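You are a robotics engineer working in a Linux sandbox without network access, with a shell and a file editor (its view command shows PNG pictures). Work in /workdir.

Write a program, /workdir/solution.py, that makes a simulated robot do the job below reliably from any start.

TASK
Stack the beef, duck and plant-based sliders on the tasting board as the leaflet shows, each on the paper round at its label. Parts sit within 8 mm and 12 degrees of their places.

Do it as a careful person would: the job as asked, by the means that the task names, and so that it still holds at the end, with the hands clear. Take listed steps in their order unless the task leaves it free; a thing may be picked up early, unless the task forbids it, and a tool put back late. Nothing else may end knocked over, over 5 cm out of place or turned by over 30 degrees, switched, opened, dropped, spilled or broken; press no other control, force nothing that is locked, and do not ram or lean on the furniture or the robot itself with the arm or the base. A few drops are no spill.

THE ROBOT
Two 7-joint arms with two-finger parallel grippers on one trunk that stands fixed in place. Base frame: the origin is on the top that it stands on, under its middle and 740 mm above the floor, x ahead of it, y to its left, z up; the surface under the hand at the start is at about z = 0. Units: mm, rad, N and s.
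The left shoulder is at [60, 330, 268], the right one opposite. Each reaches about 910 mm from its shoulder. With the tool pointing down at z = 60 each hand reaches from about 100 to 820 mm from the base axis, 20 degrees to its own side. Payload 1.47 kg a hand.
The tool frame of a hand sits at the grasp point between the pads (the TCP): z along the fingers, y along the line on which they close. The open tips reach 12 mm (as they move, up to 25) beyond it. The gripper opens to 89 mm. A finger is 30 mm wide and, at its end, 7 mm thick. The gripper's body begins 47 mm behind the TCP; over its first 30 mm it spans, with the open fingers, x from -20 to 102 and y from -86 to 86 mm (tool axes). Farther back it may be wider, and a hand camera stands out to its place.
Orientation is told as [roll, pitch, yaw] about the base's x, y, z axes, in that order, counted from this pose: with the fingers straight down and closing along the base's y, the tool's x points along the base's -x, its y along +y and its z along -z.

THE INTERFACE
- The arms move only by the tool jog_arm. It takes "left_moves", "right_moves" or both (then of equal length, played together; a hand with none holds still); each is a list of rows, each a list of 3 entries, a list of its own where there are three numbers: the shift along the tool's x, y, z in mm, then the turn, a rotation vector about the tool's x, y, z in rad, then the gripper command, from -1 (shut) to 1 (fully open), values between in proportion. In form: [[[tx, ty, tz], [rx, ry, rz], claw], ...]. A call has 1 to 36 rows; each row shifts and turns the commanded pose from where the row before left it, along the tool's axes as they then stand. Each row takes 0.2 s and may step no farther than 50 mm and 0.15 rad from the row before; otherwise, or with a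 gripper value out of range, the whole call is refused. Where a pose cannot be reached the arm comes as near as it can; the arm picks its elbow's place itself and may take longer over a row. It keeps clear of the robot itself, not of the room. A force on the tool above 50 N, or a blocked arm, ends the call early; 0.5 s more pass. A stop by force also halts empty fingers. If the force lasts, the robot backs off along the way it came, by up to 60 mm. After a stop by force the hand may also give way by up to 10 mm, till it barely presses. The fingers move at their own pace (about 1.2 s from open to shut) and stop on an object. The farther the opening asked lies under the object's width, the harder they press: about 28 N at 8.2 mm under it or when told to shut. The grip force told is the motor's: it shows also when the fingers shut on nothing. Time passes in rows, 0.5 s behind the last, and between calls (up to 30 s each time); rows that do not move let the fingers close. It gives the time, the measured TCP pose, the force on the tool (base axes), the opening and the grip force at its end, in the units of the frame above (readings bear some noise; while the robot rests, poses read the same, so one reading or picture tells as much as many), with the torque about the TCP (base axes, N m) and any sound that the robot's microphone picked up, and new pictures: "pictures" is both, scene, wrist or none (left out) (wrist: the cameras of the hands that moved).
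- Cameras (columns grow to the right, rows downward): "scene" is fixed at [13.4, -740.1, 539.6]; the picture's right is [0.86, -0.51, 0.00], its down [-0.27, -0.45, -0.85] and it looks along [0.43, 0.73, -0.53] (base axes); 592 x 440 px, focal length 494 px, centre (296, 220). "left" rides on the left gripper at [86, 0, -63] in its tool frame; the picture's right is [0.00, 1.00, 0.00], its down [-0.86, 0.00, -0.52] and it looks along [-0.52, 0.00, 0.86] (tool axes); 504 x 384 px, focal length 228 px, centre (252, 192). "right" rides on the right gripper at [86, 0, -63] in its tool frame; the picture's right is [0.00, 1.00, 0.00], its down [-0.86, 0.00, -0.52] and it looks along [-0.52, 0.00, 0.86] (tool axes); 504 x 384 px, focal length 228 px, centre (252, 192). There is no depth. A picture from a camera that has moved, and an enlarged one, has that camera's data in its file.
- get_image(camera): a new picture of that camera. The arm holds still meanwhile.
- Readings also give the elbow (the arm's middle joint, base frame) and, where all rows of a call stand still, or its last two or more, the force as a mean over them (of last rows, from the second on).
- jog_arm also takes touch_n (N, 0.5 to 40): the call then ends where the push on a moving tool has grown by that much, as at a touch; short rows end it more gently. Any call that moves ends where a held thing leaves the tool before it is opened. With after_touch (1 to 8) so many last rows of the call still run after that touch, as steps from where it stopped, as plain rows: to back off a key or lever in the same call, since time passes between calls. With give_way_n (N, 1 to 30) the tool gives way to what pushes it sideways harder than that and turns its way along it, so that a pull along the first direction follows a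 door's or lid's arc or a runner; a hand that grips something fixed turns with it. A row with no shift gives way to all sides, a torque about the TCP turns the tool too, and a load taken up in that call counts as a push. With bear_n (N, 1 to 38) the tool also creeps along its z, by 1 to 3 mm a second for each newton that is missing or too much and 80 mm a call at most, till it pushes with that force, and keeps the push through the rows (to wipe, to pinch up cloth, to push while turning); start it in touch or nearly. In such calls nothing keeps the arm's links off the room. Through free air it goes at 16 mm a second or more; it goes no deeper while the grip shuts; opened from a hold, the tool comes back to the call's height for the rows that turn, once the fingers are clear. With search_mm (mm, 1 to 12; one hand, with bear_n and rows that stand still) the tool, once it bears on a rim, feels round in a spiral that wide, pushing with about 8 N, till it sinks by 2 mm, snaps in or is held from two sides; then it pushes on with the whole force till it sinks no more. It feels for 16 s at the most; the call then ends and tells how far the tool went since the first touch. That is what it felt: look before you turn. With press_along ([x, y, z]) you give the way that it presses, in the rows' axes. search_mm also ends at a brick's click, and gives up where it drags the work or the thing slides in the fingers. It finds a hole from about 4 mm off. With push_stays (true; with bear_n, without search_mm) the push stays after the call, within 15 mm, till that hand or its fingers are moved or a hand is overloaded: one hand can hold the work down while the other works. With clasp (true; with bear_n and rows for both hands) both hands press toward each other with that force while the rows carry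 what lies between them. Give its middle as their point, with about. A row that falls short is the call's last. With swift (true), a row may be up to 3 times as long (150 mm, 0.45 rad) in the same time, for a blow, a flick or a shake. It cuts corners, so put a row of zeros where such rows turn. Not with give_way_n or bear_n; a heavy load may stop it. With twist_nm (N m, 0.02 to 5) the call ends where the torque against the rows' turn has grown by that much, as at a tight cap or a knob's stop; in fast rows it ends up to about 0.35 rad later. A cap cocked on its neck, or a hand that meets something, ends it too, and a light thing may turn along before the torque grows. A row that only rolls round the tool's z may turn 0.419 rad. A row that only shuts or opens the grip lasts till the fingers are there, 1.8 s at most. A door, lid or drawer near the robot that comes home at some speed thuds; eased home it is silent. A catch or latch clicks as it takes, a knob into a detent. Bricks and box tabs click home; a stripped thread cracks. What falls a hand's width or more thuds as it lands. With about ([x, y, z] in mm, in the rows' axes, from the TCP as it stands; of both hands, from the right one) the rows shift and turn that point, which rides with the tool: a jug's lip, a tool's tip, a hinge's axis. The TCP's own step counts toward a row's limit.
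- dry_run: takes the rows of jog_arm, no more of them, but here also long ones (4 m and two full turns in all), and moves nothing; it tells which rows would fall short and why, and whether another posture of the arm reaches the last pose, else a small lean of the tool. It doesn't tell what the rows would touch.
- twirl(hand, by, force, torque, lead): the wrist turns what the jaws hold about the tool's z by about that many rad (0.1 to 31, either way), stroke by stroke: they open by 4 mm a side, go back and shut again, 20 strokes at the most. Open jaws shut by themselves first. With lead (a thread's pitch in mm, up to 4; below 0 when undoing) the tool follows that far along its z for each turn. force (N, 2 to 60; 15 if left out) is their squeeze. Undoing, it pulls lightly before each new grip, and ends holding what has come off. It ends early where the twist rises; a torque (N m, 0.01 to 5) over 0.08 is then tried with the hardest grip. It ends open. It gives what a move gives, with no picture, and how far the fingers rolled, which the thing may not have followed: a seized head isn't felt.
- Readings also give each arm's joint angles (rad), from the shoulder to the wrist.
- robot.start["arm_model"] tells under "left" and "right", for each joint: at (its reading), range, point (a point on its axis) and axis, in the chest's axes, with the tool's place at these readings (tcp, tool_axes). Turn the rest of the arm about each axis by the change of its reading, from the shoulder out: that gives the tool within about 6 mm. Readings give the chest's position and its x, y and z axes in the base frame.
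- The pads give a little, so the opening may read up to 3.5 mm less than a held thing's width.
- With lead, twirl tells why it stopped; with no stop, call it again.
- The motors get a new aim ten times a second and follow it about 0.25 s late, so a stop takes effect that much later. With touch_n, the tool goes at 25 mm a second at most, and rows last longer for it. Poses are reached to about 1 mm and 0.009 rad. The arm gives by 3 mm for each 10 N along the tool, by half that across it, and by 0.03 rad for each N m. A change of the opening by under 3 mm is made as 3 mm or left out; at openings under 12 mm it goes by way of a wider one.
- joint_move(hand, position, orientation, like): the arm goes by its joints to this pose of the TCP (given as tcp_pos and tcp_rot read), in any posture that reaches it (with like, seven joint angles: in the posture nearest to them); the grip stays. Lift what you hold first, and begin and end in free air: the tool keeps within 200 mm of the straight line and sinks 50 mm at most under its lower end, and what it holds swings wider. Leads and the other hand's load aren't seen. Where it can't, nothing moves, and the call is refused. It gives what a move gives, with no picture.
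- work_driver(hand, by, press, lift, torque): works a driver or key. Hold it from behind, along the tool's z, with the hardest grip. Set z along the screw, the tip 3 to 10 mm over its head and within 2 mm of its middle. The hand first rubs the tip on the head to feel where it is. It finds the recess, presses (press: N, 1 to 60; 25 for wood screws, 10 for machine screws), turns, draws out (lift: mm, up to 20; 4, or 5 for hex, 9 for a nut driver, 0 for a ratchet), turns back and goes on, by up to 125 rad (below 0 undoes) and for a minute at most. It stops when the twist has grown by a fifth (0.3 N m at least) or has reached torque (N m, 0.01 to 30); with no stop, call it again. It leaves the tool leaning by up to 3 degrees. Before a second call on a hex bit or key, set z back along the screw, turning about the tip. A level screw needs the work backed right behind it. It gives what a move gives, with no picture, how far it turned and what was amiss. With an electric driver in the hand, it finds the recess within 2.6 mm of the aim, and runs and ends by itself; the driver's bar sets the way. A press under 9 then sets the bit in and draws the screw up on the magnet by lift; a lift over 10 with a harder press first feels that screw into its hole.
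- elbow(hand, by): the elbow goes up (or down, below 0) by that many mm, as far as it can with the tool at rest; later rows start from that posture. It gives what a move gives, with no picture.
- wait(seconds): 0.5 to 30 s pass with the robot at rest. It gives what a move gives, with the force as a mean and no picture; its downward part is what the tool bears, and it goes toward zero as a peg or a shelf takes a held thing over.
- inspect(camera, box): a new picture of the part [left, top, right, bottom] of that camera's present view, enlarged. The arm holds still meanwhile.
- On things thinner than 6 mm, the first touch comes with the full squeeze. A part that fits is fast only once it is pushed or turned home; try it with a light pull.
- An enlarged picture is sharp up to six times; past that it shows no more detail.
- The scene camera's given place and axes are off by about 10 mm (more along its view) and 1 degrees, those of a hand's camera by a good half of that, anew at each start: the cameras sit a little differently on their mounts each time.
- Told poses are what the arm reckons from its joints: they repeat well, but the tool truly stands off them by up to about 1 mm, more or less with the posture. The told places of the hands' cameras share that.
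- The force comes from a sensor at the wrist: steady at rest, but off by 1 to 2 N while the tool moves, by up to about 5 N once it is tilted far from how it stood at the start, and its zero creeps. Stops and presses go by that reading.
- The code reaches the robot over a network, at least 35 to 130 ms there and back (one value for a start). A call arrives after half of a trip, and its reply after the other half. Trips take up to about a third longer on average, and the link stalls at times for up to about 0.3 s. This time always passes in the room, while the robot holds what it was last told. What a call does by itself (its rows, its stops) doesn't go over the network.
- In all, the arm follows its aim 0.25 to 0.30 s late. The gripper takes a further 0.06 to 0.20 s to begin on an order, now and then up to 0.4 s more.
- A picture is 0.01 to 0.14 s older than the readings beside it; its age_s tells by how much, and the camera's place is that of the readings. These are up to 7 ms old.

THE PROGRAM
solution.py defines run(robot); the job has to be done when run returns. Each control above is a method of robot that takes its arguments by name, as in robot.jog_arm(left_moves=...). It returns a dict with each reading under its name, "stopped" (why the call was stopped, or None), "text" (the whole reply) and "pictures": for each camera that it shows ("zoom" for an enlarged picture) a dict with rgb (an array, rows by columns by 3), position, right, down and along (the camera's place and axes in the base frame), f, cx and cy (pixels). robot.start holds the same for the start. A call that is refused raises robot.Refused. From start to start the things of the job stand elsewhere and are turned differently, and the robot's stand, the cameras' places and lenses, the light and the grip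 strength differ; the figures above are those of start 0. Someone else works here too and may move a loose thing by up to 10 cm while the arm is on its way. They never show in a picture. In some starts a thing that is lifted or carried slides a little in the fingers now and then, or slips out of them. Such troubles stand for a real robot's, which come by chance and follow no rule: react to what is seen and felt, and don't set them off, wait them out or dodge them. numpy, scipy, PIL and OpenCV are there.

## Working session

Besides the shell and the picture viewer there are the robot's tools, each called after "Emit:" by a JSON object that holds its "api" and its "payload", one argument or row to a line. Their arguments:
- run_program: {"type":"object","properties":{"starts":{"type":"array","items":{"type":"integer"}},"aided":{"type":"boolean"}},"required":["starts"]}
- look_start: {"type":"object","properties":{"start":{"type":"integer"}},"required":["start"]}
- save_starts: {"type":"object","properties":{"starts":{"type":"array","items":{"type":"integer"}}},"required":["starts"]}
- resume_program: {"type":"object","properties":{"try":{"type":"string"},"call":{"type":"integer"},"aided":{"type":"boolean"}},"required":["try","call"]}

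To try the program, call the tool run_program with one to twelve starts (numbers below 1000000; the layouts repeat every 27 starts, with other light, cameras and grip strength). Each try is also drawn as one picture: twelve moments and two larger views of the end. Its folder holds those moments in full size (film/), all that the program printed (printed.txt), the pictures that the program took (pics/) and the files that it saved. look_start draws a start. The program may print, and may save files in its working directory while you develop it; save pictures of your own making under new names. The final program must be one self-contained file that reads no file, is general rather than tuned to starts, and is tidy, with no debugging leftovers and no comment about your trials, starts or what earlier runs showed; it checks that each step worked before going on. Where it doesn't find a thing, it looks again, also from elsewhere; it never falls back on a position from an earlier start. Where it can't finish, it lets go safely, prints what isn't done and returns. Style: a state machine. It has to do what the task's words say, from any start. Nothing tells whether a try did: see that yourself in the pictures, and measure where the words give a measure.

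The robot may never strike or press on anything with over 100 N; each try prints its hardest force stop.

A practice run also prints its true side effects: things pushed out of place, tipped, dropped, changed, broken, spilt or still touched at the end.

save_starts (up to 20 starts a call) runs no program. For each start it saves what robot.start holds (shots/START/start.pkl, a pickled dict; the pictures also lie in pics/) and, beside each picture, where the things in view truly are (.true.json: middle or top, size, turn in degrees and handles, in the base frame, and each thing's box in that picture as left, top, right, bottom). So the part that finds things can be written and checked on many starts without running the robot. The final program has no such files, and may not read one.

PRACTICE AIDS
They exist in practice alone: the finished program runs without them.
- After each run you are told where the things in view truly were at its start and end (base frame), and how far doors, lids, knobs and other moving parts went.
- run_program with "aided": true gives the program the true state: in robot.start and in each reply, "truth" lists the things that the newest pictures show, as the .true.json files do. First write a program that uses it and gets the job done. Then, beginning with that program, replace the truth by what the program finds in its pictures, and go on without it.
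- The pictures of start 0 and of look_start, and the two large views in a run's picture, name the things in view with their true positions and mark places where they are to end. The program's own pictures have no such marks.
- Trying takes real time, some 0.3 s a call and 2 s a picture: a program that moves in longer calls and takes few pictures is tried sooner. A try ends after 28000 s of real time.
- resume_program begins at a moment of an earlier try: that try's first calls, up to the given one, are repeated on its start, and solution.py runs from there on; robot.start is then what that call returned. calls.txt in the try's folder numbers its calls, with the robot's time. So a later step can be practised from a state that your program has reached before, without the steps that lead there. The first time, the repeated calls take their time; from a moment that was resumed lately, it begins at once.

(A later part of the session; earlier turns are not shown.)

Emit:
{"api": "run_program", "payload": {
  "starts": [166,167,168,169,170,171,172,173,174,175,176,177]
}}

```text
start 166: the program ran to its end; ended at 635 s after 482 calls; force stops 0; side effects: none; picture: runs/039_start166/film.png
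truly, at the start (base frame, mm): tasting board middle [265.0, -167.0, 8.0], turned -161.0 degrees; slider bun heel middle [256.0, 241.0, 12.0], turned -76.0 degrees; cheddar beef patty middle [163.0, -455.0, 10.0], turned -93.0 degrees; cheddar beef patty middle [240.0, -630.0, 10.0], turned -93.0 degrees; pickle slice middle [155.0, -625.0, 9.0], turned -93.0 degrees; sesame slider crown middle [339.0, 262.0, 18.0], turned -76.0 degrees; slider bun heel middle [277.0, 159.0, 12.0], turned -76.0 degrees; white cheese duck patty middle [329.0, -549.0, 11.0], turned -93.0 degrees; tomato slice middle [248.0, -460.0, 9.0], turned -93.0 degrees; red onion slice middle [244.0, -545.0, 9.0], turned -93.0 degrees; sesame slider crown middle [359.0, 179.0, 18.0], turned -76.0 degrees; slider bun heel middle [298.0, 76.0, 12.0], turned -76.0 degrees; tomato slice middle [325.0, -634.0, 9.0], turned -93.0 degrees; plain plant-based patty middle [159.0, -540.0, 11.0], turned -93.0 degrees; pickle slice middle [333.0, -464.0, 9.0], turned -93.0 degrees; sesame slider crown middle [380.0, 97.0, 18.0], turned -76.0 degrees
truly, at the end (base frame, mm): tasting board middle [265.0, -167.0, 8.0], turned -161.0 degrees; slider bun heel middle [268.0, -180.0, 24.0], turned -100.0 degrees; cheddar beef patty middle [360.0, -150.0, 37.0], turned -71.0 degrees; cheddar beef patty middle [358.0, -149.0, 48.0], turned 20.0 degrees; sesame slider crown middle [268.0, -180.0, 78.0], turned -100.0 degrees; slider bun heel middle [178.0, -213.0, 24.0], turned -82.0 degrees; white cheese duck patty middle [270.0, -181.0, 38.0], turned -71.0 degrees; tomato slice middle [180.0, -213.0, 37.0], turned -51.0 degrees; red onion slice middle [271.0, -182.0, 59.0], turned -51.0 degrees; sesame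 slider crown middle [178.0, -213.0, 79.0], turned -52.0 degrees; slider bun heel middle [359.0, -148.0, 24.0], turned -33.0 degrees; tomato slice middle [269.0, -181.0, 50.0], turned -9.0 degrees; plain plant-based patty middle [181.0, -213.0, 49.0], turned -39.0 degrees; pickle slice middle [359.0, -150.0, 58.0], turned -63.0 degrees; sesame slider crown middle [358.0, -150.0, 77.0], turned -94.0 degrees; shallow filling pan middle [244.0, -545.0, 6.0], turned -93.0 degrees
The beef slider is stacked.
The duck slider is stacked.
The plant slider is stacked.

start 167: the program ran to its end; ended at 601 s after 478 calls; force stops 0; side effects: none; picture: runs/039_start167/film.png
truly, at the start (base frame, mm): tasting board middle [308.0, 238.0, 8.0], turned -8.0 degrees; slider bun heel middle [339.0, 606.0, 12.0], turned -111.0 degrees; cheddar beef patty middle [163.0, 30.0, 10.0], turned -77.0 degrees; cheddar beef patty middle [284.0, -117.0, 10.0], turned -77.0 degrees; pickle slice middle [201.0, -136.0, 9.0], turned -77.0 degrees; sesame slider crown middle [418.0, 576.0, 18.0], turned -111.0 degrees; slider bun heel middle [309.0, 527.0, 12.0], turned -111.0 degrees; white cheese duck patty middle [348.0, -15.0, 11.0], turned -77.0 degrees; tomato slice middle [246.0, 49.0, 9.0], turned -77.0 degrees; red onion slice middle [265.0, -34.0, 9.0], turned -77.0 degrees; sesame slider crown middle [388.0, 496.0, 18.0], turned -111.0 degrees; slider bun heel middle [278.0, 447.0, 12.0], turned -111.0 degrees; tomato slice middle [367.0, -97.0, 9.0], turned -77.0 degrees; plain plant-based patty middle [182.0, -53.0, 11.0], turned -77.0 degrees; pickle slice middle [329.0, 68.0, 9.0], turned -77.0 degrees; sesame slider crown middle [357.0, 417.0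, 18.0], turned -111.0 degrees
truly, at the end (base frame, mm): tasting board middle [308.0, 238.0, 8.0], turned -8.0 degrees; slider bun heel middle [217.0, 264.0, 24.0], turned -141.0 degrees; cheddar beef patty middle [216.0, 266.0, 37.0], turned 171.0 degrees; cheddar beef patty middle [216.0, 264.0, 48.0], turned -97.0 degrees; pickle slice middle [216.0, 266.0, 58.0], turned -108.0 degrees; sesame slider crown middle [217.0, 265.0, 77.0], turned 141.0 degrees; slider bun heel middle [310.0, 251.0, 24.0], turned -135.0 degrees; white cheese duck patty middle [310.0, 252.0, 38.0], turned -7.0 degrees; tomato slice middle [404.0, 238.0, 37.0], turned -76.0 degrees; red onion slice middle [309.0, 251.0, 59.0], turned -70.0 degrees; sesame slider crown middle [309.0, 252.0, 78.0], turned -129.0 degrees; slider bun heel middle [404.0, 238.0, 24.0], turned -135.0 degrees; tomato slice middle [309.0, 251.0, 50.0], turned -58.0 degrees; plain plant-based patty middle [405.0, 238.0, 49.0], turned -91.0 degrees; sesame slider crown middle [403.0, 239.0, 79.0], turned -87.0 degrees; shallow bun pan middle [348.0, 511.0, 6.0], turned -111.0 degrees
The beef slider is stacked.
The duck slider is stacked.
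The plant slider is stacked.

start 168: the program ran to its end; ended at 598 s after 466 calls; force stops 0; side effects: none; picture: runs/039_start168/film.png
truly, at the start (base frame, mm): tasting board middle [245.0, 55.0, 8.0], turned -37.0 degrees; slider bun heel middle [282.0, 487.0, 12.0], turned -100.0 degrees; cheddar beef patty middle [203.0, -188.0, 10.0], turned -87.0 degrees; cheddar beef patty middle [297.0, -353.0, 10.0], turned -87.0 degrees; pickle slice middle [212.0, -358.0, 9.0], turned -87.0 degrees; sesame slider crown middle [366.0, 472.0, 18.0], turned -100.0 degrees; slider bun heel middle [267.0, 403.0, 12.0], turned -100.0 degrees; white cheese duck patty middle [377.0, -263.0, 11.0], turned -87.0 degrees; tomato slice middle [288.0, -183.0, 9.0], turned -87.0 degrees; red onion slice middle [292.0, -268.0, 9.0], turned -87.0 degrees; sesame slider crown middle [351.0, 388.0, 18.0], turned -100.0 degrees; slider bun heel middle [253.0, 319.0, 12.0], turned -100.0 degrees; tomato slice middle [382.0, -348.0, 9.0], turned -87.0 degrees; plain plant-based patty middle [207.0, -273.0, 11.0], turned -87.0 degrees; pickle slice middle [372.0, -178.0, 9.0], turned -87.0 degrees; sesame slider crown middle [337.0, 305.0, 18.0], turned -100.0 degrees
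truly, at the end (base frame, mm): tasting board middle [245.0, 55.0, 8.0], turned -37.0 degrees; slider bun heel middle [177.0, 123.0, 24.0], turned -106.0 degrees; cheddar beef patty middle [178.0, 124.0, 37.0], turned -38.0 degrees; cheddar beef patty middle [176.0, 124.0, 48.0], turned -128.0 degrees; pickle slice middle [327.0, 8.0, 60.0], turned -33.0 degrees; sesame slider crown middle [179.0, 124.0, 77.0], turned -166.0 degrees; slider bun heel middle [255.0, 66.0, 24.0], turned -136.0 degrees; white cheese duck patty middle [253.0, 66.0, 38.0], turned -37.0 degrees; tomato slice middle [329.0, 9.0, 37.0], turned -75.0 degrees; red onion slice middle [253.0, 66.0, 59.0], turned -63.0 degrees; sesame slider crown middle [254.0, 66.0, 78.0], turned -130.0 degrees; slider bun heel middle [330.0, 9.0, 24.0], turned -106.0 degrees; tomato slice middle [253.0, 66.0, 50.0], turned -104.0 degrees; plain plant-based patty middle [328.0, 8.0, 49.0], turned -75.0 degrees; pickle slice middle [177.0, 124.0, 58.0], turned -63.0 degrees; sesame slider crown middle [329.0, 9.0, 79.0], turned -100.0 degrees
The beef slider is stacked.
The duck slider is stacked.
The plant slider is stacked.

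start 169: the program ran to its end; ended at 581 s after 441 calls; force stops 0; side effects: none; picture: runs/039_start169/film.png
truly, at the start (base frame, mm): tasting board middle [275.0, -22.0, 8.0], turned 28.0 degrees; slider bun heel middle [339.0, 392.0, 12.0], turned -86.0 degrees; cheddar beef patty middle [239.0, -239.0, 10.0], turned -99.0 degrees; cheddar beef patty middle [297.0, -420.0, 10.0], turned -99.0 degrees; pickle slice middle [213.0, -407.0, 9.0], turned -99.0 degrees; sesame slider crown middle [423.0, 398.0, 18.0], turned -86.0 degrees; slider bun heel middle [345.0, 307.0, 12.0], turned -86.0 degrees; white cheese duck patty middle [394.0, -349.0, 11.0], turned -99.0 degrees; tomato slice middle [323.0, -252.0, 9.0], turned -99.0 degrees; red onion slice middle [310.0, -336.0, 9.0], turned -99.0 degrees; sesame slider crown middle [430.0, 314.0, 18.0], turned -86.0 degrees; slider bun heel middle [352.0, 222.0, 12.0], turned -86.0 degrees; tomato slice middle [381.0, -433.0, 9.0], turned -99.0 degrees; plain plant-based patty middle [226.0, -323.0, 11.0], turned -99.0 degrees; pickle slice middle [407.0, -265.0, 9.0], turned -99.0 degrees; sesame slider crown middle [436.0, 229.0, 18.0], turned -86.0 degrees
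truly, at the end (base frame, mm): tasting board middle [275.0, -22.0, 8.0], turned 28.0 degrees; slider bun heel middle [269.0, -9.0, 24.0], turned -98.0 degrees; cheddar beef patty middle [184.0, -52.0, 37.0], turned -63.0 degrees; cheddar beef patty middle [184.0, -53.0, 48.0], turned -63.0 degrees; pickle slice middle [184.0, -54.0, 58.0], turned -50.0 degrees; sesame slider crown middle [268.0, -9.0, 78.0], turned 142.0 degrees; slider bun heel middle [184.0, -54.0, 24.0], turned -116.0 degrees; white cheese duck patty middle [269.0, -9.0, 38.0], turned -62.0 degrees; tomato slice middle [352.0, 34.0, 37.0], turned -92.0 degrees; red onion slice middle [268.0, -9.0, 59.0], turned -70.0 degrees; sesame slider crown middle [184.0, -54.0, 77.0], turned -44.0 degrees; slider bun heel middle [354.0, 35.0, 24.0], turned -146.0 degrees; tomato slice middle [268.0, -9.0, 50.0], turned -63.0 degrees; plain plant-based patty middle [353.0, 35.0, 49.0], turned -74.0 degrees; pickle slice middle [352.0, 35.0, 60.0], turned -105.0 degrees; sesame slider crown middle [353.0, 35.0, 79.0], turned -19.0 degrees
The beef slider is stacked.
The duck slider is stacked.
The plant slider is stacked.

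start 170: the program ran to its end; ended at 615 s after 466 calls; force stops 0; side effects: none; picture: runs/039_start170/film.png
truly, at the start (base frame, mm): tasting board middle [296.0, 203.0, 8.0], turned -93.0 degrees; slider bun heel middle [261.0, 621.0, 12.0], turned -76.0 degrees; cheddar beef patty middle [165.0, -21.0, 10.0], turned -93.0 degrees; cheddar beef patty middle [243.0, -194.0, 10.0], turned -93.0 degrees; sesame slider crown middle [343.0, 641.0, 18.0], turned -76.0 degrees; slider bun heel middle [281.0, 538.0, 12.0], turned -76.0 degrees; white cheese duck patty middle [331.0, -113.0, 11.0], turned -93.0 degrees; tomato slice middle [250.0, -24.0, 9.0], turned -93.0 degrees; red onion slice middle [247.0, -109.0, 9.0], turned -93.0 degrees; sesame slider crown middle [363.0, 559.0, 18.0], turned -76.0 degrees; slider bun heel middle [301.0, 456.0, 12.0], turned -76.0 degrees; tomato slice middle [328.0, -198.0, 9.0], turned -93.0 degrees; plain plant-based patty middle [162.0, -106.0, 11.0], turned -93.0 degrees; pickle slice middle [335.0, -28.0, 9.0], turned -93.0 degrees; sesame slider crown middle [384.0, 476.0, 18.0], turned -76.0 degrees; leaflet middle [590.0, 212.0, 133.0], turned -89.0 degrees
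truly, at the end (base frame, mm): tasting board middle [296.0, 203.0, 8.0], turned -93.0 degrees; slider bun heel middle [317.0, 297.0, 24.0], turned -57.0 degrees; cheddar beef patty middle [316.0, 298.0, 37.0], turned -94.0 degrees; cheddar beef patty middle [315.0, 298.0, 48.0], turned -93.0 degrees; sesame slider crown middle [316.0, 297.0, 77.0], turned -125.0 degrees; slider bun heel middle [310.0, 202.0, 24.0], turned -113.0 degrees; white cheese duck patty middle [309.0, 202.0, 38.0], turned -92.0 degrees; tomato slice middle [303.0, 107.0, 37.0], turned -93.0 degrees; red onion slice middle [310.0, 201.0, 59.0], turned -86.0 degrees; sesame slider crown middle [310.0, 201.0, 78.0], turned -106.0 degrees; slider bun heel middle [305.0, 108.0, 24.0], turned -142.0 degrees; tomato slice middle [309.0, 203.0, 50.0], turned -75.0 degrees; plain plant-based patty middle [303.0, 107.0, 49.0], turned -76.0 degrees; pickle slice middle [314.0, 297.0, 58.0], turned -81.0 degrees; sesame slider crown middle [304.0, 106.0, 79.0], turned -82.0 degrees; shallow bun pan middle [322.0, 549.0, 6.0], turned -76.0 degrees
The beef slider is stacked.
The duck slider is stacked.
The plant slider is stacked.

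start 171: the program ran to its end; ended at 642 s after 472 calls; force stops 0; side effects: none; picture: runs/039_start171/film.png
truly, at the start (base frame, mm): tasting board middle [277.0, 45.0, 8.0], turned -103.0 degrees; slider bun heel middle [182.0, 480.0, 12.0], turned -80.0 degrees; cheddar beef patty middle [198.0, -209.0, 10.0], turned -93.0 degrees; cheddar beef patty middle [272.0, -383.0, 10.0], turned -93.0 degrees; pickle slice middle [188.0, -378.0, 9.0], turned -93.0 degrees; sesame slider crown middle [266.0, 495.0, 18.0], turned -80.0 degrees; slider bun heel middle [198.0, 396.0, 12.0], turned -80.0 degrees; white cheese duck patty middle [362.0, -304.0, 11.0], turned -93.0 degrees; tomato slice middle [283.0, -214.0, 9.0], turned -93.0 degrees; red onion slice middle [278.0, -299.0, 9.0], turned -93.0 degrees; sesame slider crown middle [281.0, 411.0, 18.0], turned -80.0 degrees; slider bun heel middle [213.0, 312.0, 12.0], turned -80.0 degrees; tomato slice middle [357.0, -389.0, 9.0], turned -93.0 degrees; plain plant-based patty middle [193.0, -293.0, 11.0], turned -93.0 degrees; pickle slice middle [368.0, -219.0, 9.0], turned -93.0 degrees; sesame slider crown middle [296.0, 328.0, 18.0], turned -80.0 degrees
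truly, at the end (base frame, mm): tasting board middle [277.0, 45.0, 8.0], turned -103.0 degrees; slider bun heel middle [313.0, 134.0, 24.0], turned -140.0 degrees; cheddar beef patty middle [313.0, 136.0, 37.0], turned -103.0 degrees; cheddar beef patty middle [312.0, 135.0, 48.0], turned -103.0 degrees; pickle slice middle [268.0, -51.0, 60.0], turned -46.0 degrees; sesame slider crown middle [312.0, 134.0, 77.0], turned -148.0 degrees; slider bun heel middle [289.0, 42.0, 24.0], turned -110.0 degrees; white cheese duck patty middle [291.0, 43.0, 38.0], turned -12.0 degrees; tomato slice middle [268.0, -50.0, 37.0], turned -87.0 degrees; red onion slice middle [291.0, 43.0, 59.0], turned -69.0 degrees; sesame slider crown middle [289.0, 42.0, 78.0], turned -115.0 degrees; slider bun heel middle [268.0, -50.0, 24.0], turned -97.0 degrees; tomato slice middle [290.0, 41.0, 50.0], turned -57.0 degrees; plain plant-based patty middle [268.0, -50.0, 49.0], turned -70.0 degrees; pickle slice middle [312.0, 135.0, 58.0], turned -70.0 degrees; sesame slider crown middle [267.0, -51.0, 79.0], turned -97.0 degrees
The beef slider is stacked.
The duck slider is stacked.
The plant slider is stacked.

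start 172: the program ran to its end; ended at 582 s after 462 calls; force stops 0; side effects: none; picture: runs/039_start172/film.png
truly, at the start (base frame, mm): tasting board middle [320.0, 18.0, 8.0], turned -91.0 degrees; slider bun heel middle [238.0, 432.0, 12.0], turned -92.0 degrees; cheddar beef patty middle [241.0, -219.0, 10.0], turned -90.0 degrees; cheddar beef patty middle [326.0, -389.0, 10.0], turned -90.0 degrees; pickle slice middle [241.0, -389.0, 9.0], turned -90.0 degrees; sesame slider crown middle [322.0, 428.0, 18.0], turned -92.0 degrees; slider bun heel middle [234.0, 347.0, 12.0], turned -92.0 degrees; white cheese duck patty middle [411.0, -304.0, 11.0], turned -90.0 degrees; tomato slice middle [326.0, -219.0, 9.0], turned -90.0 degrees; red onion slice middle [326.0, -304.0, 9.0], turned -90.0 degrees; sesame slider crown middle [319.0, 344.0, 18.0], turned -92.0 degrees; slider bun heel middle [231.0, 262.0, 12.0], turned -92.0 degrees; tomato slice middle [411.0, -389.0, 9.0], turned -90.0 degrees; plain plant-based patty middle [241.0, -304.0, 11.0], turned -90.0 degrees; pickle slice middle [411.0, -219.0, 9.0], turned -90.0 degrees; sesame slider crown middle [316.0, 259.0, 18.0], turned -92.0 degrees
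truly, at the end (base frame, mm): tasting board middle [320.0, 18.0, 8.0], turned -91.0 degrees; slider bun heel middle [337.0, 114.0, 24.0], turned -140.0 degrees; cheddar beef patty middle [337.0, 114.0, 37.0], turned -91.0 degrees; cheddar beef patty middle [336.0, 112.0, 48.0], turned -91.0 degrees; pickle slice middle [330.0, -77.0, 60.0], turned -60.0 degrees; sesame slider crown middle [337.0, 114.0, 77.0], turned -153.0 degrees; slider bun heel middle [335.0, 18.0, 24.0], turned -122.0 degrees; white cheese duck patty middle [334.0, 18.0, 38.0], turned -90.0 degrees; tomato slice middle [331.0, -78.0, 37.0], turned -96.0 degrees; red onion slice middle [333.0, 17.0, 59.0], turned -66.0 degrees; sesame slider crown middle [335.0, 19.0, 78.0], turned -116.0 degrees; slider bun heel middle [333.0, -76.0, 24.0], turned -104.0 degrees; tomato slice middle [334.0, 17.0, 50.0], turned -114.0 degrees; plain plant-based patty middle [332.0, -77.0, 49.0], turned -71.0 degrees; pickle slice middle [337.0, 112.0, 58.0], turned -96.0 degrees; sesame slider crown middle [333.0, -76.0, 79.0], turned -97.0 degrees
The beef slider is stacked.
The duck slider is stacked.
The plant slider is stacked.

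start 173: the program ran to its end; ended at 657 s after 507 calls; force stops 0; side effects: none; picture: runs/039_start173/film.png
truly, at the start (base frame, mm): tasting board middle [265.0, 16.0, 8.0], turned -141.0 degrees; slider bun heel middle [298.0, 444.0, 12.0], turned -115.0 degrees; cheddar beef patty middle [246.0, -221.0, 10.0], turned -97.0 degrees; cheddar beef patty middle [309.0, -401.0, 10.0], turned -97.0 degrees; pickle slice middle [225.0, -390.0, 9.0], turned -97.0 degrees; sesame slider crown middle [375.0, 408.0, 18.0], turned -115.0 degrees; slider bun heel middle [263.0, 366.0, 12.0], turned -115.0 degrees; white cheese duck patty middle [404.0, -327.0, 11.0], turned -97.0 degrees; tomato slice middle [331.0, -232.0, 9.0], turned -97.0 degrees; red onion slice middle [320.0, -316.0, 9.0], turned -97.0 degrees; sesame slider crown middle [340.0, 331.0, 18.0], turned -115.0 degrees; slider bun heel middle [227.0, 289.0, 12.0], turned -115.0 degrees; tomato slice middle [393.0, -411.0, 9.0], turned -97.0 degrees; plain plant-based patty middle [235.0, -305.0, 11.0], turned -97.0 degrees; pickle slice middle [415.0, -243.0, 9.0], turned -97.0 degrees; sesame slider crown middle [304.0, 254.0, 18.0], turned -115.0 degrees
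truly, at the end (base frame, mm): tasting board middle [265.0, 16.0, 8.0], turned -141.0 degrees; slider bun heel middle [273.0, 6.0, 24.0], turned -114.0 degrees; cheddar beef patty middle [347.0, 65.0, 37.0], turned -142.0 degrees; cheddar beef patty middle [348.0, 65.0, 48.0], turned -53.0 degrees; pickle slice middle [198.0, -55.0, 60.0], turned -56.0 degrees; sesame slider crown middle [274.0, 7.0, 78.0], turned -176.0 degrees; slider bun heel middle [347.0, 65.0, 24.0], turned -127.0 degrees; white cheese duck patty middle [274.0, 6.0, 38.0], turned -51.0 degrees; tomato slice middle [198.0, -53.0, 37.0], turned -85.0 degrees; red onion slice middle [274.0, 6.0, 59.0], turned -73.0 degrees; sesame slider crown middle [348.0, 65.0, 77.0], turned -132.0 degrees; slider bun heel middle [199.0, -53.0, 24.0], turned -169.0 degrees; tomato slice middle [274.0, 6.0, 50.0], turned -62.0 degrees; plain plant-based patty middle [198.0, -54.0, 49.0], turned -74.0 degrees; pickle slice middle [348.0, 63.0, 58.0], turned -103.0 degrees; sesame slider crown middle [197.0, -52.0, 79.0], turned -114.0 degrees
The beef slider is stacked.
The duck slider is stacked.
The plant slider is stacked.

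start 174: the program ran to its end; ended at 568 s after 448 calls; force stops 0; side effects: none; picture: runs/039_start174/film.png
truly, at the start (base frame, mm): tasting board middle [310.0, 219.0, 8.0], turned -178.0 degrees; slider bun heel middle [289.0, 613.0, 12.0], turned -98.0 degrees; cheddar beef patty middle [182.0, 42.0, 10.0], turned -100.0 degrees; cheddar beef patty middle [235.0, -140.0, 10.0], turned -100.0 degrees; pickle slice middle [151.0, -125.0, 9.0], turned -100.0 degrees; sesame slider crown middle [373.0, 601.0, 18.0], turned -98.0 degrees; slider bun heel middle [277.0, 529.0, 12.0], turned -98.0 degrees; white cheese duck patty middle [334.0, -72.0, 11.0], turned -100.0 degrees; tomato slice middle [265.0, 27.0, 9.0], turned -100.0 degrees; red onion slice middle [250.0, -57.0, 9.0], turned -100.0 degrees; sesame slider crown middle [361.0, 517.0, 18.0], turned -98.0 degrees; slider bun heel middle [265.0, 444.0, 12.0], turned -98.0 degrees; tomato slice middle [319.0, -155.0, 9.0], turned -100.0 degrees; plain plant-based patty middle [167.0, -41.0, 11.0], turned -100.0 degrees; pickle slice middle [349.0, 12.0, 9.0], turned -100.0 degrees; sesame slider crown middle [349.0, 433.0, 18.0], turned -98.0 degrees
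truly, at the end (base frame, mm): tasting board middle [310.0, 219.0, 8.0], turned -178.0 degrees; slider bun heel middle [216.0, 201.0, 24.0], turned 147.0 degrees; cheddar beef patty middle [406.0, 209.0, 37.0], turned -88.0 degrees; cheddar beef patty middle [405.0, 209.0, 48.0], turned -88.0 degrees; pickle slice middle [216.0, 201.0, 60.0], turned -88.0 degrees; sesame slider crown middle [216.0, 201.0, 79.0], turned -146.0 degrees; slider bun heel middle [310.0, 205.0, 24.0], turned -134.0 degrees; white cheese duck patty middle [311.0, 205.0, 38.0], turned -86.0 degrees; tomato slice middle [215.0, 200.0, 37.0], turned -82.0 degrees; red onion slice middle [311.0, 204.0, 59.0], turned -94.0 degrees; sesame slider crown middle [311.0, 205.0, 78.0], turned -128.0 degrees; slider bun heel middle [406.0, 209.0, 24.0], turned -128.0 degrees; tomato slice middle [311.0, 203.0, 50.0], turned -82.0 degrees; plain plant-based patty middle [214.0, 200.0, 49.0], turned -51.0 degrees; pickle slice middle [405.0, 208.0, 58.0], turned -100.0 degrees; sesame slider crown middle [405.0, 209.0, 77.0], turned -92.0 degrees
The beef slider is stacked.
The duck slider is stacked.
The plant slider is stacked.

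start 175: the program ran to its end; ended at 647 s after 495 calls; force stops 0; side effects: none; picture: runs/039_start175/film.png
truly, at the start (base frame, mm): tasting board middle [293.0, 57.0, 8.0], turned -102.0 degrees; slider bun heel middle [206.0, 481.0, 12.0], turned -77.0 degrees; cheddar beef patty middle [253.0, -172.0, 10.0], turned -90.0 degrees; cheddar beef patty middle [338.0, -342.0, 10.0], turned -90.0 degrees; pickle slice middle [253.0, -342.0, 9.0], turned -90.0 degrees; sesame slider crown middle [289.0, 500.0, 18.0], turned -77.0 degrees; slider bun heel middle [225.0, 398.0, 12.0], turned -77.0 degrees; white cheese duck patty middle [423.0, -257.0, 11.0], turned -90.0 degrees; tomato slice middle [338.0, -172.0, 9.0], turned -90.0 degrees; red onion slice middle [338.0, -257.0, 9.0], turned -90.0 degrees; sesame slider crown middle [308.0, 417.0, 18.0], turned -77.0 degrees; slider bun heel middle [245.0, 315.0, 12.0], turned -77.0 degrees; tomato slice middle [423.0, -342.0, 9.0], turned -90.0 degrees; plain plant-based patty middle [253.0, -257.0, 11.0], turned -90.0 degrees; pickle slice middle [423.0, -172.0, 9.0], turned -90.0 degrees; sesame slider crown middle [327.0, 334.0, 18.0], turned -77.0 degrees
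truly, at the end (base frame, mm): tasting board middle [293.0, 57.0, 8.0], turned -102.0 degrees; slider bun heel middle [325.0, 148.0, 24.0], turned -137.0 degrees; cheddar beef patty middle [327.0, 148.0, 37.0], turned -103.0 degrees; cheddar beef patty middle [326.0, 147.0, 48.0], turned -102.0 degrees; pickle slice middle [287.0, -39.0, 60.0], turned -66.0 degrees; sesame slider crown middle [326.0, 148.0, 77.0], turned -144.0 degrees; slider bun heel middle [306.0, 55.0, 24.0], turned -119.0 degrees; white cheese duck patty middle [306.0, 54.0, 38.0], turned -103.0 degrees; tomato slice middle [286.0, -39.0, 37.0], turned -89.0 degrees; red onion slice middle [307.0, 54.0, 59.0], turned -67.0 degrees; sesame slider crown middle [305.0, 54.0, 78.0], turned -121.0 degrees; slider bun heel middle [286.0, -38.0, 24.0], turned -100.0 degrees; tomato slice middle [306.0, 54.0, 50.0], turned -139.0 degrees; plain plant-based patty middle [287.0, -39.0, 49.0], turned -79.0 degrees; pickle slice middle [326.0, 147.0, 58.0], turned -139.0 degrees; sesame slider crown middle [286.0, -39.0, 79.0], turned -95.0 degrees
The beef slider is stacked.
The duck slider is stacked.
The plant slider is stacked.

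start 176: the program ran to its end; ended at 598 s after 464 calls; force stops 0; side effects: none; picture: runs/039_start176/film.png
truly, at the start (base frame, mm): tasting board middle [315.0, 52.0, 8.0], turned 161.0 degrees; slider bun heel middle [263.0, 423.0, 12.0], turned -70.0 degrees; cheddar beef patty middle [272.0, -340.0, 10.0], turned -89.0 degrees; sesame slider crown middle [343.0, 452.0, 18.0], turned -70.0 degrees; slider bun heel middle [292.0, 343.0, 12.0], turned -70.0 degrees; white cheese duck patty middle [356.0, -253.0, 11.0], turned -89.0 degrees; tomato slice middle [269.0, -170.0, 9.0], turned -89.0 degrees; red onion slice middle [271.0, -255.0, 9.0], turned -89.0 degrees; sesame slider crown middle [372.0, 372.0, 18.0], turned -70.0 degrees; slider bun heel middle [321.0, 263.0, 12.0], turned -70.0 degrees; tomato slice middle [357.0, -338.0, 9.0], turned -89.0 degrees; pickle slice middle [354.0, -168.0, 9.0], turned -89.0 degrees; sesame slider crown middle [400.0, 292.0, 18.0], turned -70.0 degrees; shallow filling pan middle [271.0, -255.0, 6.0], turned -89.0 degrees; leaflet middle [623.0, -25.0, 133.0], turned -93.0 degrees; shallow bun pan middle [332.0, 358.0, 6.0], turned -70.0 degrees
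truly, at the end (base frame, mm): tasting board middle [315.0, 52.0, 8.0], turned 161.0 degrees; slider bun heel middle [222.0, 68.0, 24.0], turned -94.0 degrees; cheddar beef patty middle [401.0, 7.0, 37.0], turned -19.0 degrees; cheddar beef patty middle [401.0, 8.0, 48.0], turned -108.0 degrees; pickle slice middle [219.0, 68.0, 60.0], turned -41.0 degrees; sesame slider crown middle [222.0, 70.0, 79.0], turned -154.0 degrees; slider bun heel middle [311.0, 39.0, 24.0], turned -94.0 degrees; white cheese duck patty middle [310.0, 37.0, 38.0], turned -18.0 degrees; tomato slice middle [220.0, 67.0, 37.0], turned -72.0 degrees; red onion slice middle [311.0, 38.0, 59.0], turned -71.0 degrees; sesame slider crown middle [311.0, 39.0, 78.0], turned -100.0 degrees; slider bun heel middle [400.0, 7.0, 24.0], turned -95.0 degrees; tomato slice middle [310.0, 38.0, 50.0], turned -113.0 degrees; plain plant-based patty middle [222.0, 70.0, 49.0], turned -64.0 degrees; pickle slice middle [400.0, 6.0, 58.0], turned -83.0 degrees; sesame slider crown middle [401.0, 7.0, 77.0], turned -51.0 degrees
The beef slider is stacked.
The duck slider is stacked.
The plant slider is stacked.

start 177: the program ran to its end; ended at 627 s after 472 calls; force stops 0; side effects: none; picture: runs/039_start177/film.png
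truly, at the start (base frame, mm): tasting board middle [361.0, 55.0, 8.0], turned -83.0 degrees; slider bun heel middle [348.0, 479.0, 12.0], turned -106.0 degrees; cheddar beef patty middle [243.0, -183.0, 10.0], turned -104.0 degrees; cheddar beef patty middle [285.0, -368.0, 10.0], turned -104.0 degrees; pickle slice middle [203.0, -348.0, 9.0], turned -104.0 degrees; sesame slider crown middle [430.0, 455.0, 18.0], turned -106.0 degrees; slider bun heel middle [325.0, 397.0, 12.0], turned -106.0 degrees; white cheese duck patty middle [388.0, -305.0, 11.0], turned -104.0 degrees; tomato slice middle [325.0, -203.0, 9.0], turned -104.0 degrees; red onion slice middle [305.0, -285.0, 9.0], turned -104.0 degrees; sesame slider crown middle [406.0, 374.0, 18.0], turned -106.0 degrees; slider bun heel middle [301.0, 315.0, 12.0], turned -106.0 degrees; tomato slice middle [368.0, -388.0, 9.0], turned -104.0 degrees; plain plant-based patty middle [223.0, -265.0, 11.0], turned -104.0 degrees; pickle slice middle [408.0, -223.0, 9.0], turned -104.0 degrees; sesame slider crown middle [383.0, 292.0, 18.0], turned -106.0 degrees
truly, at the end (base frame, mm): tasting board middle [361.0, 55.0, 8.0], turned -83.0 degrees; slider bun heel middle [363.0, 151.0, 24.0], turned -87.0 degrees; cheddar beef patty middle [363.0, 152.0, 37.0], turned -82.0 degrees; cheddar beef patty middle [362.0, 152.0, 48.0], turned -83.0 degrees; pickle slice middle [387.0, -37.0, 60.0], turned -67.0 degrees; sesame slider crown middle [363.0, 151.0, 77.0], turned -81.0 degrees; slider bun heel middle [376.0, 57.0, 24.0], turned -135.0 degrees; white cheese duck patty middle [375.0, 56.0, 38.0], turned -84.0 degrees; tomato slice middle [386.0, -37.0, 37.0], turned -96.0 degrees; red onion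 slice middle [375.0, 57.0, 59.0], turned -79.0 degrees; sesame slider crown middle [375.0, 58.0, 78.0], turned -94.0 degrees; slider bun heel middle [388.0, -37.0, 24.0], turned -159.0 degrees; tomato slice middle [374.0, 58.0, 50.0], turned -74.0 degrees; plain plant-based patty middle [388.0, -36.0, 49.0], turned -93.0 degrees; pickle slice middle [363.0, 151.0, 58.0], turned -110.0 degrees; sesame slider crown middle [387.0, -38.0, 79.0], turned -99.0 degrees
The beef slider is stacked.
The duck slider is stacked.
The plant slider is stacked.
```

View /workdir/runs/039_start176/film.png

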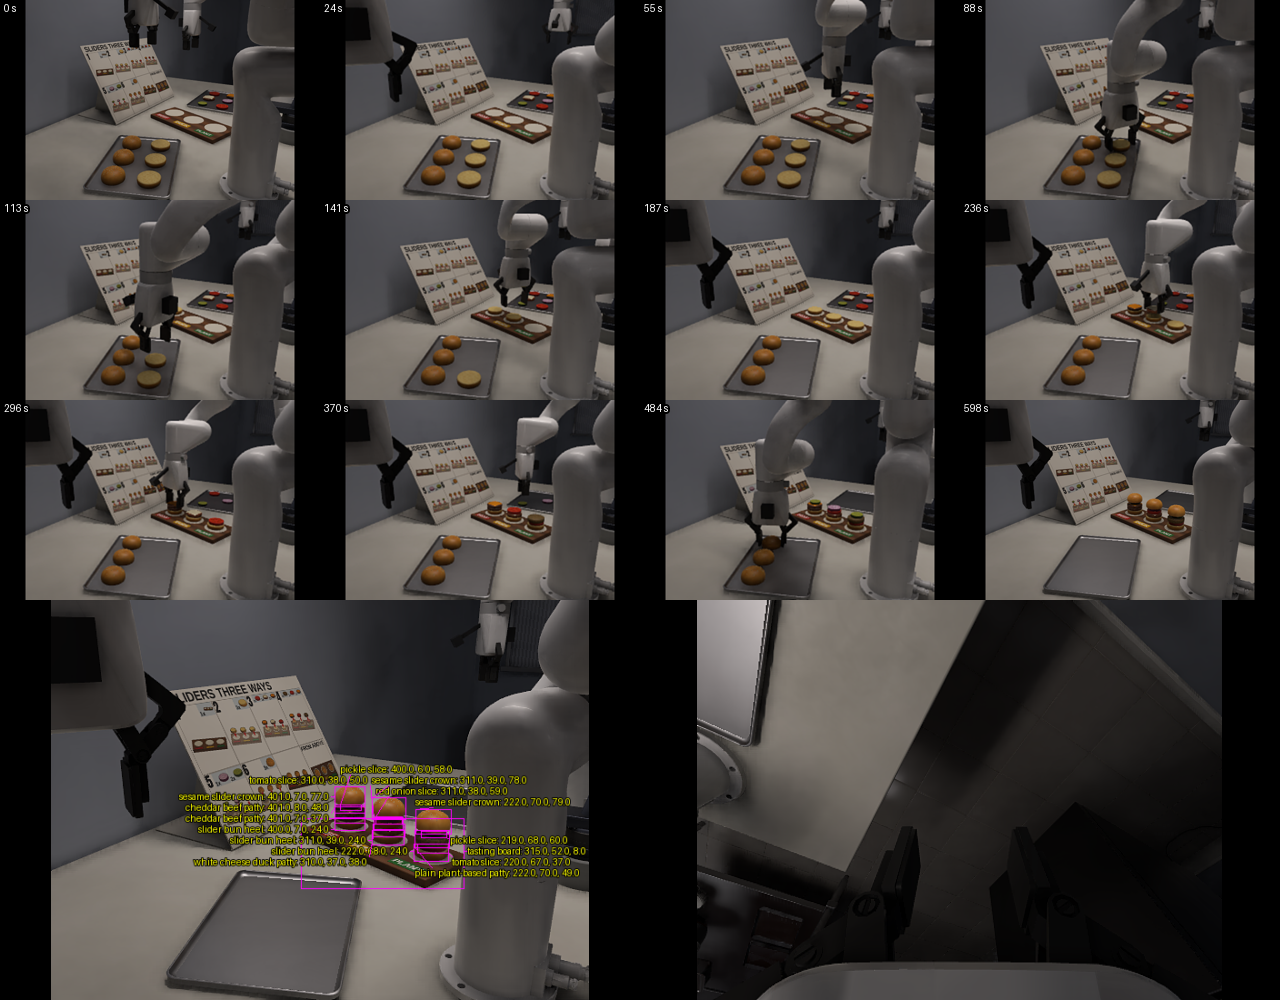

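```bash
cd /workdir/runs; ls 039_start176 039_start176/film; cat ../dev/src/2_vision.py
```

```text
039_start176:
calls.txt
film
film.png
pics
printed.txt
solution.py

039_start176/film:
00_0s.png
01_24s.png
02_55s.png
03_88s.png
04_113s.png
05_141s.png
06_187s.png
07_236s.png
08_296s.png
09_370s.png
10_484s.png
11_598s.png


# -------------------------------------------------------------------- vision

# The scores from which a fit counts as the thing itself.
SEEN, SEEN_IN_OUTLINE, BOARD_SEEN = 0.45, 0.58, 0.23


class Camera:
    """What is learnt of a hand camera: its mounting error and its white."""

    def __init__(self):
        self.mount = np.zeros(6)
        self.white = np.full(3, 150.0)


class View:
    """A picture from a hand camera, with the fingers blanked out."""

    def __init__(self, picture, camera, tcp, tool, opening):
        self.picture, self.camera = picture, camera
        self.hand = tcp, tool, opening
        self.develop()

    def aim(self, mount):
        told = np.array([self.picture[axis] for axis in ("right", "down", "along")]).T
        self.position = np.array(self.picture["position"]) + told @ mount[:3]
        self.axes = told @ Rotation.from_rotvec(mount[3:]).as_matrix()
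        self.middle = np.array([self.picture["cx"], self.picture["cy"]]) - 0.5

    def develop(self):
        """Apply the camera's present calibration."""
        self.aim(self.camera.mount)
        smooth = cv2.GaussianBlur(self.picture["rgb"].astype(np.float32), (0, 0), 0.8)
        self.image = (smooth / self.camera.white).astype(np.float32)
        tcp, tool, opening = self.hand
        hidden = np.zeros(smooth.shape[:2], np.uint8)
        for side in (1, -1):
            for piece in (((-.7, 0), (8, 0), (-.7, 45), (20, 45)),
                          ((-.7, 30), (20, 30), (-.7, 70), (55, 70))):
                corners = np.array([[x, side * (opening / 2 + out), fingertip(opening) - up]
                                    for x in (-15.5, 15.5) for out, up in piece])
                pixels = self.project(tcp + corners @ tool.T).round().astype(np.int32)
                cv2.fillConvexPoly(hidden, cv2.convexHull(pixels), 1)
        self.image[hidden > 0] = np.nan

    def project(self, points):
        local = (points - self.position) @ self.axes
        return local[..., :2] / np.maximum(local[..., 2:], 1.0) * self.picture["f"] + self.middle

    def ground(self, pixels, z):
        """Where the rays through these pixels meet the height z."""
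        rays = at_height(pixels - self.middle, self.picture["f"]) @ self.axes.T
        return self.position[:2] + rays[..., :2] * (z - self.position[2]) / rays[..., 2:]

    def colours(self, points):
        """The colours at an array of points, NaN where they are not in view."""
        pixels = np.clip(self.project(points), -9, 9999).astype(np.float32)
        pixels = pixels.reshape(-1, points.shape[-2], 2)
        return cv2.remap(self.image, pixels, None, cv2.INTER_LINEAR,
                         borderValue=(np.nan,) * 3).reshape(points.shape)


def likeness(colours, surface):
    """From 0 to 1: how well colours fit a surface's own, in any shade or glare."""
    own = np.array(surface.colour, np.float32)
    colours = colours + 0.03
    length = np.linalg.norm(colours, axis=-1)
    tolerance = 0.022 + 0.04 * np.ptp(own) / own.max() + 0.008 / length
    best = np.zeros_like(length)
    for share in (0, .03, .1, .25, .55, 1):
        glare = share * surface.gloss
        lit = (own ** 2.2 + glare * own.max() ** 2.2) ** (1 / 2.2) + 0.03
        cosine = colours @ (lit / np.linalg.norm(lit)) / length
        best = np.maximum(best, np.exp((cosine - 1) / tolerance ** 2) / (1 + glare))
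    return best * np.clip(3.2 - length / np.linalg.norm(own), 0, 1)


def outline(kind, sight):
    """Points and normals of the edge of a part's colour, seen along a line of sight."""
    if kind.square:
        points, normals = rectangle(2 * kind.rings[0][0], 10, reach=0.72)
        heights = kind.rings[0][1]
    else:
        normals = circle(40)
        radii, heights = np.array(kind.rings, float).T
        shear = normals @ sight[:2] / max(-sight[2], 1.0)
        outermost = np.argmax(radii + shear[:, None] * heights, axis=1)
        points, heights = normals * radii[outermost, None], heights[outermost]
    return at_height(points, heights - kind.height / 2), at_height(normals, 0)


def edge_scores(view, edge, surface, states, gap):
    """For each state and point of an edge: is there a step, with that surface inside?"""
    frames = rotations(states).transpose(0, 2, 1)
    points, normals = states[:, None, :3] + edge[0] @ frames, edge[1] @ frames
    gap = np.hypot(gap, 1.2 * np.linalg.norm(states[0, :3] - view.position) / view.picture["f"])
    inner, outer = view.colours(points - gap * normals), view.colours(points + gap * normals)
    step = np.linalg.norm(np.log((inner + 0.03) / (outer + 0.03)), axis=-1)
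    scores = step / (step + 0.3)
    if surface:
        scores *= likeness((inner + view.colours(points - (gap + 2) * normals)) / 2, surface)
    return scores


def fit(views, edges, surface, guess, spread, least_seen=0.45):
    """The state near a guess whose edges, one for each view, fit best, and its score.

    Draws states at random and narrows down on the best of them, time after time.
    """
    random = np.random.default_rng(0)
    guess, spread = np.array(guess, float), np.array(spread, float)

    def score(states, gap):
        scores = np.hstack([edge_scores(view, edge, surface, states, gap)
                            for view, edge in zip(views, edges)])
        seen = np.maximum(np.isfinite(scores).sum(axis=1), least_seen * len(edges[0][0]))
        return np.nansum(scores, axis=1) / seen

    free = np.count_nonzero(spread)
    mean, cloud = guess, np.diag(spread ** 2)
    for gap in np.geomspace(np.clip(spread[:2].max() * 0.7, 1.5, 5), 0.9, 4 + 2 * free):
        states = random.multivariate_normal(mean, cloud, 50 * free)
        stray = (((states - guess) / np.maximum(spread, 1e-3)) ** 2).sum(axis=1)
        best = states[np.argsort(0.002 * stray - score(states, gap))[:7 * free]]
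        mean, cloud = best.mean(axis=0), 0.85 * np.cov(best.T) + 0.3 * cloud
    return mean, float(score(mean[None], 1.3)[0])


def outline_in(view, part):
    return outline(part.kind, (part.centre - view.position) @ rotations(part.state[None])[0])


def face_score(views, part):
    """From 0 to 1: how well the colours on a part's top fit its kind."""
    kind = part.kind
    radius, height = max(kind.rings, key=lambda ring: ring[0] + ring[1] / 2)
    face = np.vstack([at_height(share * radius * circle(12), height - kind.height / 2)
                      for share in (.25, .5, .75)]) @ rotations(part.state[None])[0].T + part.centre
    like = np.hstack([likeness(view.colours(face), kind.top) for view in views])
    return np.nansum(like) / max(np.isfinite(like).sum(), len(face) / 2)


def fit_part(views, guess, shift=5.0, rise=0.0, tilt=0.0):
    """Measure a part, given how far its place, height and tilt may be from a guess.

    Of three views or more, those are left out in which glare hides the part.
    """
    kind = guess.kind
    if len(views) > 2:
        shown = [face_score([view], guess) for view in views]
        views = [view for view, score in zip(views, shown) if score >= np.median(shown) / 2]
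    spread = [shift, shift, rise, tilt, tilt, 0.2 * kind.square]
    edges = [outline_in(view, guess) for view in views]
    fits = [fit(views, edges, kind.top, guess.state + [0, 0, 0, 0, 0, turn], spread)
            for turn in ((0, -0.52, 0.52) if kind.square else (0,))]
    state, edge_score = max(fits, key=lambda result: result[1])
    return Part(kind, state, float(np.sqrt(edge_score * face_score(views, Part(kind, state)))))


def outline_shows(view, part):
    """Whether a part's outline is where it is expected, even if glare hides its colour."""
    state, score = fit([view], [outline_in(view, part)], None, part.state, [1.5, 1.5, 0, 0, 0, 0])
    return score > SEEN_IN_OUTLINE and distance(state, part.centre) < 2.8


def plan_view(view, z, step):
    """A grid of points on a level around the camera, and the colours there."""
    reach = 1.4 * (view.position[2] - z) + 60
    xs = np.arange(max(view.position[0] - reach, -60), min(view.position[0] + reach, 580), step)
    ys = np.arange(view.position[1] - reach, view.position[1] + reach, step)
    grid = np.stack(np.meshgrid(xs, ys, indexing="ij"), axis=-1)
    return grid, view.colours(at_height(grid, z))


def ring_mean(values, inner, outer):
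    """The mean over a ring around each cell, NaN where little of it is in view."""
    span = np.arange(-int(outer), int(outer) + 1)
    radius = np.hypot(*np.meshgrid(span, span))
    kernel = ((radius >= inner) & (radius <= outer)).astype(np.float32)
    seen = cv2.filter2D(np.isfinite(values).astype(np.float32), -1, kernel)
    total = cv2.filter2D(np.nan_to_num(values).astype(np.float32), -1, kernel)
    return total / np.where(seen > 0.65 * kernel.sum(), seen, np.nan)


def peaks(grid, values, least, apart):
    """The grid points at which values have a peak, the highest first."""
    values = np.nan_to_num(values)
    found = (values > least) & (values == maximum_filter(values, apart))
    return grid[found][np.argsort(-values[found])]


def spot(view, kind, floor):
    """Places at which a view shows a patch of a part's colour and size."""
    step, radius = 3.0, max(kind.rings)[0]
    grid, colours = plan_view(view, floor + min(kind.height, 16), step)
    like = likeness(colours, kind.top)
    patch = (ring_mean(like, 0, 0.85 * radius / step)
             - ring_mean(like, (radius + 7) / step, (radius + 15) / step))
    return [xy for xy in peaks(grid, patch, 0.3, 11) if WORK_AREA.outside(xy) < 0]


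def gather(points, apart):
    """The middles of the clusters that points form."""
    groups = []
    for point in points:
        group = next((group for group in groups if distance(group[0], point) < apart), None)
        if group is None:
            groups.append([point])
        else:
            group.append(point)
    return [np.mean(group, axis=0) for group in groups]


def best_views(views, point, count):
    """The views that show the surroundings of a point whole, the nearest first."""
    around = point + at_height(25 * circle(12), 0)
    whole = [view for view in views if np.isfinite(view.colours(around)).mean() > 0.8]
    return sorted(whole, key=lambda view: np.linalg.norm(view.position - point))[:count]


def find_parts(views, kinds):
    """Those of the listed parts that the views show lying in the pans."""
    fits = []
    for kind in dict.fromkeys(kinds):
        for xy in gather([xy for view in views for xy in spot(view, kind, PAN_FLOOR)], 20):
            near = best_views(views, at_height(xy, PAN_RIM), 3)
            if near:
                fits.append(fit_part(near, Part.lying(kind, xy, PAN_FLOOR), shift=4))
    parts, wanted = [], list(kinds)
    for part in sorted(fits, key=lambda part: -part.score):
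        if part.score > SEEN and part.kind in wanted \
                and all(distance(part.centre, other.centre) > 35 for other in parts):
            parts.append(part)
            wanted.remove(part.kind)
    return parts


def spot_rounds(view):
    """Places at which a view shows a pale disc on wood."""
    step = 3.0
    grid, colours = plan_view(view, BOARD_TOP, step)
    logs = np.log(colours + 0.03)
    lightness, greenness = logs.mean(axis=-1) / 0.8, (logs[..., 1] - logs[..., 0]) / 0.2
    contrasts = [ring_mean(values, 0, 28 / step) - ring_mean(values, 41 / step, 49 / step)
                 for values in (lightness, greenness)]
    return list(peaks(grid, np.where(np.minimum(*contrasts) > 0.5, sum(contrasts), 0), 1.2, 15))


def find_board(views):
    """The board, from three paper rounds in a row; which way round it lies is left open."""
    best, board = 25.0, None
    for trio in combinations(gather([xy for view in views for xy in spot_rounds(view)], 30), 3):
        first, last = max(combinations(trio, 2), key=lambda pair: distance(*pair))
        middle = sum(trio) - first - last
        misfit = abs(distance(first, last) - np.ptp(ROUNDS[:, 0])) / 2 \
            + distance(middle, (first + last) / 2)
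        if misfit < best:
            yaw = np.arctan2(*(last - first)[::-1])
            best, board = misfit, Slab(sum(trio) / 3 - turned(ROUNDS[1], yaw), yaw, BOARD_SIZE)
    return board


def round_edge(view, centre):
    """The pixels at which a paper round ends."""
    radii = np.arange(22, 50, 0.25)
    points = at_height(centre + circle(48)[:, None] * radii[:, None], BOARD_TOP)
    fall = -gaussian_filter1d(view.colours(points).mean(axis=-1), 3, axis=1, order=1)
    whole = np.isfinite(fall).all(axis=1)
    points, fall = points[whole], fall[whole]
    steepest = fall.argmax(axis=1)
    clear = (fall.max(axis=1) > 0.01) & (steepest > 2) & (steepest < len(radii) - 3)
    return view.project(points[np.arange(len(points)), steepest][clear])


def calibrate(views, board):
    """Fit the board's place and the cameras' mounts to the edges of the rounds.

    Returns the median misfit and the number of rounds that each camera saw.
    """
    cameras = list(dict.fromkeys(view.camera for view in views))
    usual = np.tile([6, 6, 6, .008, .008, .008], len(cameras))

    def assume(values):
        board.centre, board.yaw = values[:2], values[2]
        for camera, mount in zip(cameras, values[3:].reshape(-1, 6)):
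            camera.mount = mount
        for view in views:
            view.aim(view.camera.mount)

    def misfits(values):
        assume(values)
        centres = board.place(ROUNDS)
        return np.concatenate(
            [np.linalg.norm(view.ground(pixels, BOARD_TOP) - centres[i], axis=1) - ROUND_RADIUS
             for view, i, pixels in edges] + [values[3:] / usual])

    values = np.concatenate([board.centre, [board.yaw]] + [camera.mount for camera in cameras])
    for softness in (3.0, 1.0, 0.5):
        edges = [(view, i, round_edge(view, centre)) for view in views
                 for i, centre in enumerate(board.place(ROUNDS))]
        edges = [edge for edge in edges if len(edge[2]) >= 16]
        values = least_squares(misfits, values, loss="cauchy", f_scale=softness,
                               x_scale=np.r_[1, 1, .01, usual / 6]).x
        misfit = float(np.median(np.abs(misfits(values))))
    counts = []
    for camera in cameras:
        whites = [np.nanmedian(view.colours(at_height(board.place(ROUNDS[i]) + 25 * circle(24),
                                                      BOARD_TOP)), axis=0)
                  for view, i, _ in edges if view.camera is camera]
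        counts.append(len(whites))
        if whites:
            camera.white = camera.white * np.percentile(whites, 70, axis=0)
    for view in views:
        view.develop()
    return misfit, counts


def read_labels(views, board):
    """Turn the board the right way round; returns the slider that each round is for."""
    flipped = Slab(board.place(2 * ROUNDS[1]), board.yaw + np.pi, BOARD_SIZE)
    patch = np.stack(np.meshgrid(np.linspace(-28, 28, 15), np.linspace(-9, 9, 7)), axis=-1)
    readings = []
    for slab in (board, flipped):
        tints = []
        for label in LABELS:
            points = at_height(slab.place(label + patch.reshape(-1, 2)), BOARD_TOP)
            colours = np.vstack([view.colours(points) for view in views])
            tints.append(np.diff(np.log(np.nanmean(colours, axis=0))))
        for names in permutations(SLIDERS):
            wanted = np.diff(np.log([SLIDERS[name][0] for name in names]))
            readings.append((np.linalg.norm(tints - wanted, axis=1).mean(), names, slab))
    misfit, names, slab = min(readings, key=lambda reading: np.nan_to_num(reading[0], nan=9))
    board.centre, board.yaw = slab.centre, slab.yaw
    return names if misfit < 0.2 else None


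def fit_board(views, board, shift):
    """Measure the board by where its wood ends, stacked or not."""
    points, normals = rectangle(np.array(BOARD_SIZE), 12, reach=0.92)
    label_points, label_normals = rectangle(np.array(LABEL_SIZE), 4, reach=0.7)
    points = np.vstack([points] + [label + label_points for label in LABELS]
                       + [centre + ROUND_RADIUS * circle(16) for centre in ROUNDS])
    normals = np.vstack([normals] + [-label_normals] * 3 + [-circle(16)] * 3)
    edge = at_height(points, 0), at_height(normals, 0)
    guess = [*board.centre, BOARD_TOP, 0, 0, board.yaw]
    state, score = fit(views, [edge] * len(views), WOOD, guess,
                       [shift, shift, 0, 0, 0, shift / 150], least_seen=0.25)
    return Slab(state[:2], state[5], BOARD_SIZE), score


def refind_board(views, board):
    """Measure a board that may have been pushed aside."""
    steps = np.arange(-100, 101, 25)
    guesses = [Slab(board.centre + [x, y], board.yaw, BOARD_SIZE)
               for x in steps for y in steps if np.hypot(x, y) < 115]
    best, _ = max((fit_board(views, guess, 10) for guess in guesses), key=lambda result: result[1])
    return fit_board(views, best, 3)


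def fit_pan(views, parts, size):
    """Measure the pan that these parts lie in."""
    centre, sides, degrees = cv2.minAreaRect(np.float32([part.centre[:2] for part in parts]))
    yaw = np.radians(degrees + 90 * (sides[1] > sides[0]))
    edge = [at_height(values, 0) for values in rectangle(np.array(size) - 3, 10)]
    state, _ = fit(views, [edge] * len(views), None, [*centre, PAN_RIM - 2, 0, 0, yaw],
                   [8, 8, 0, 0, 0, 0.06])
    return Slab(state[:2], state[5], size)
```

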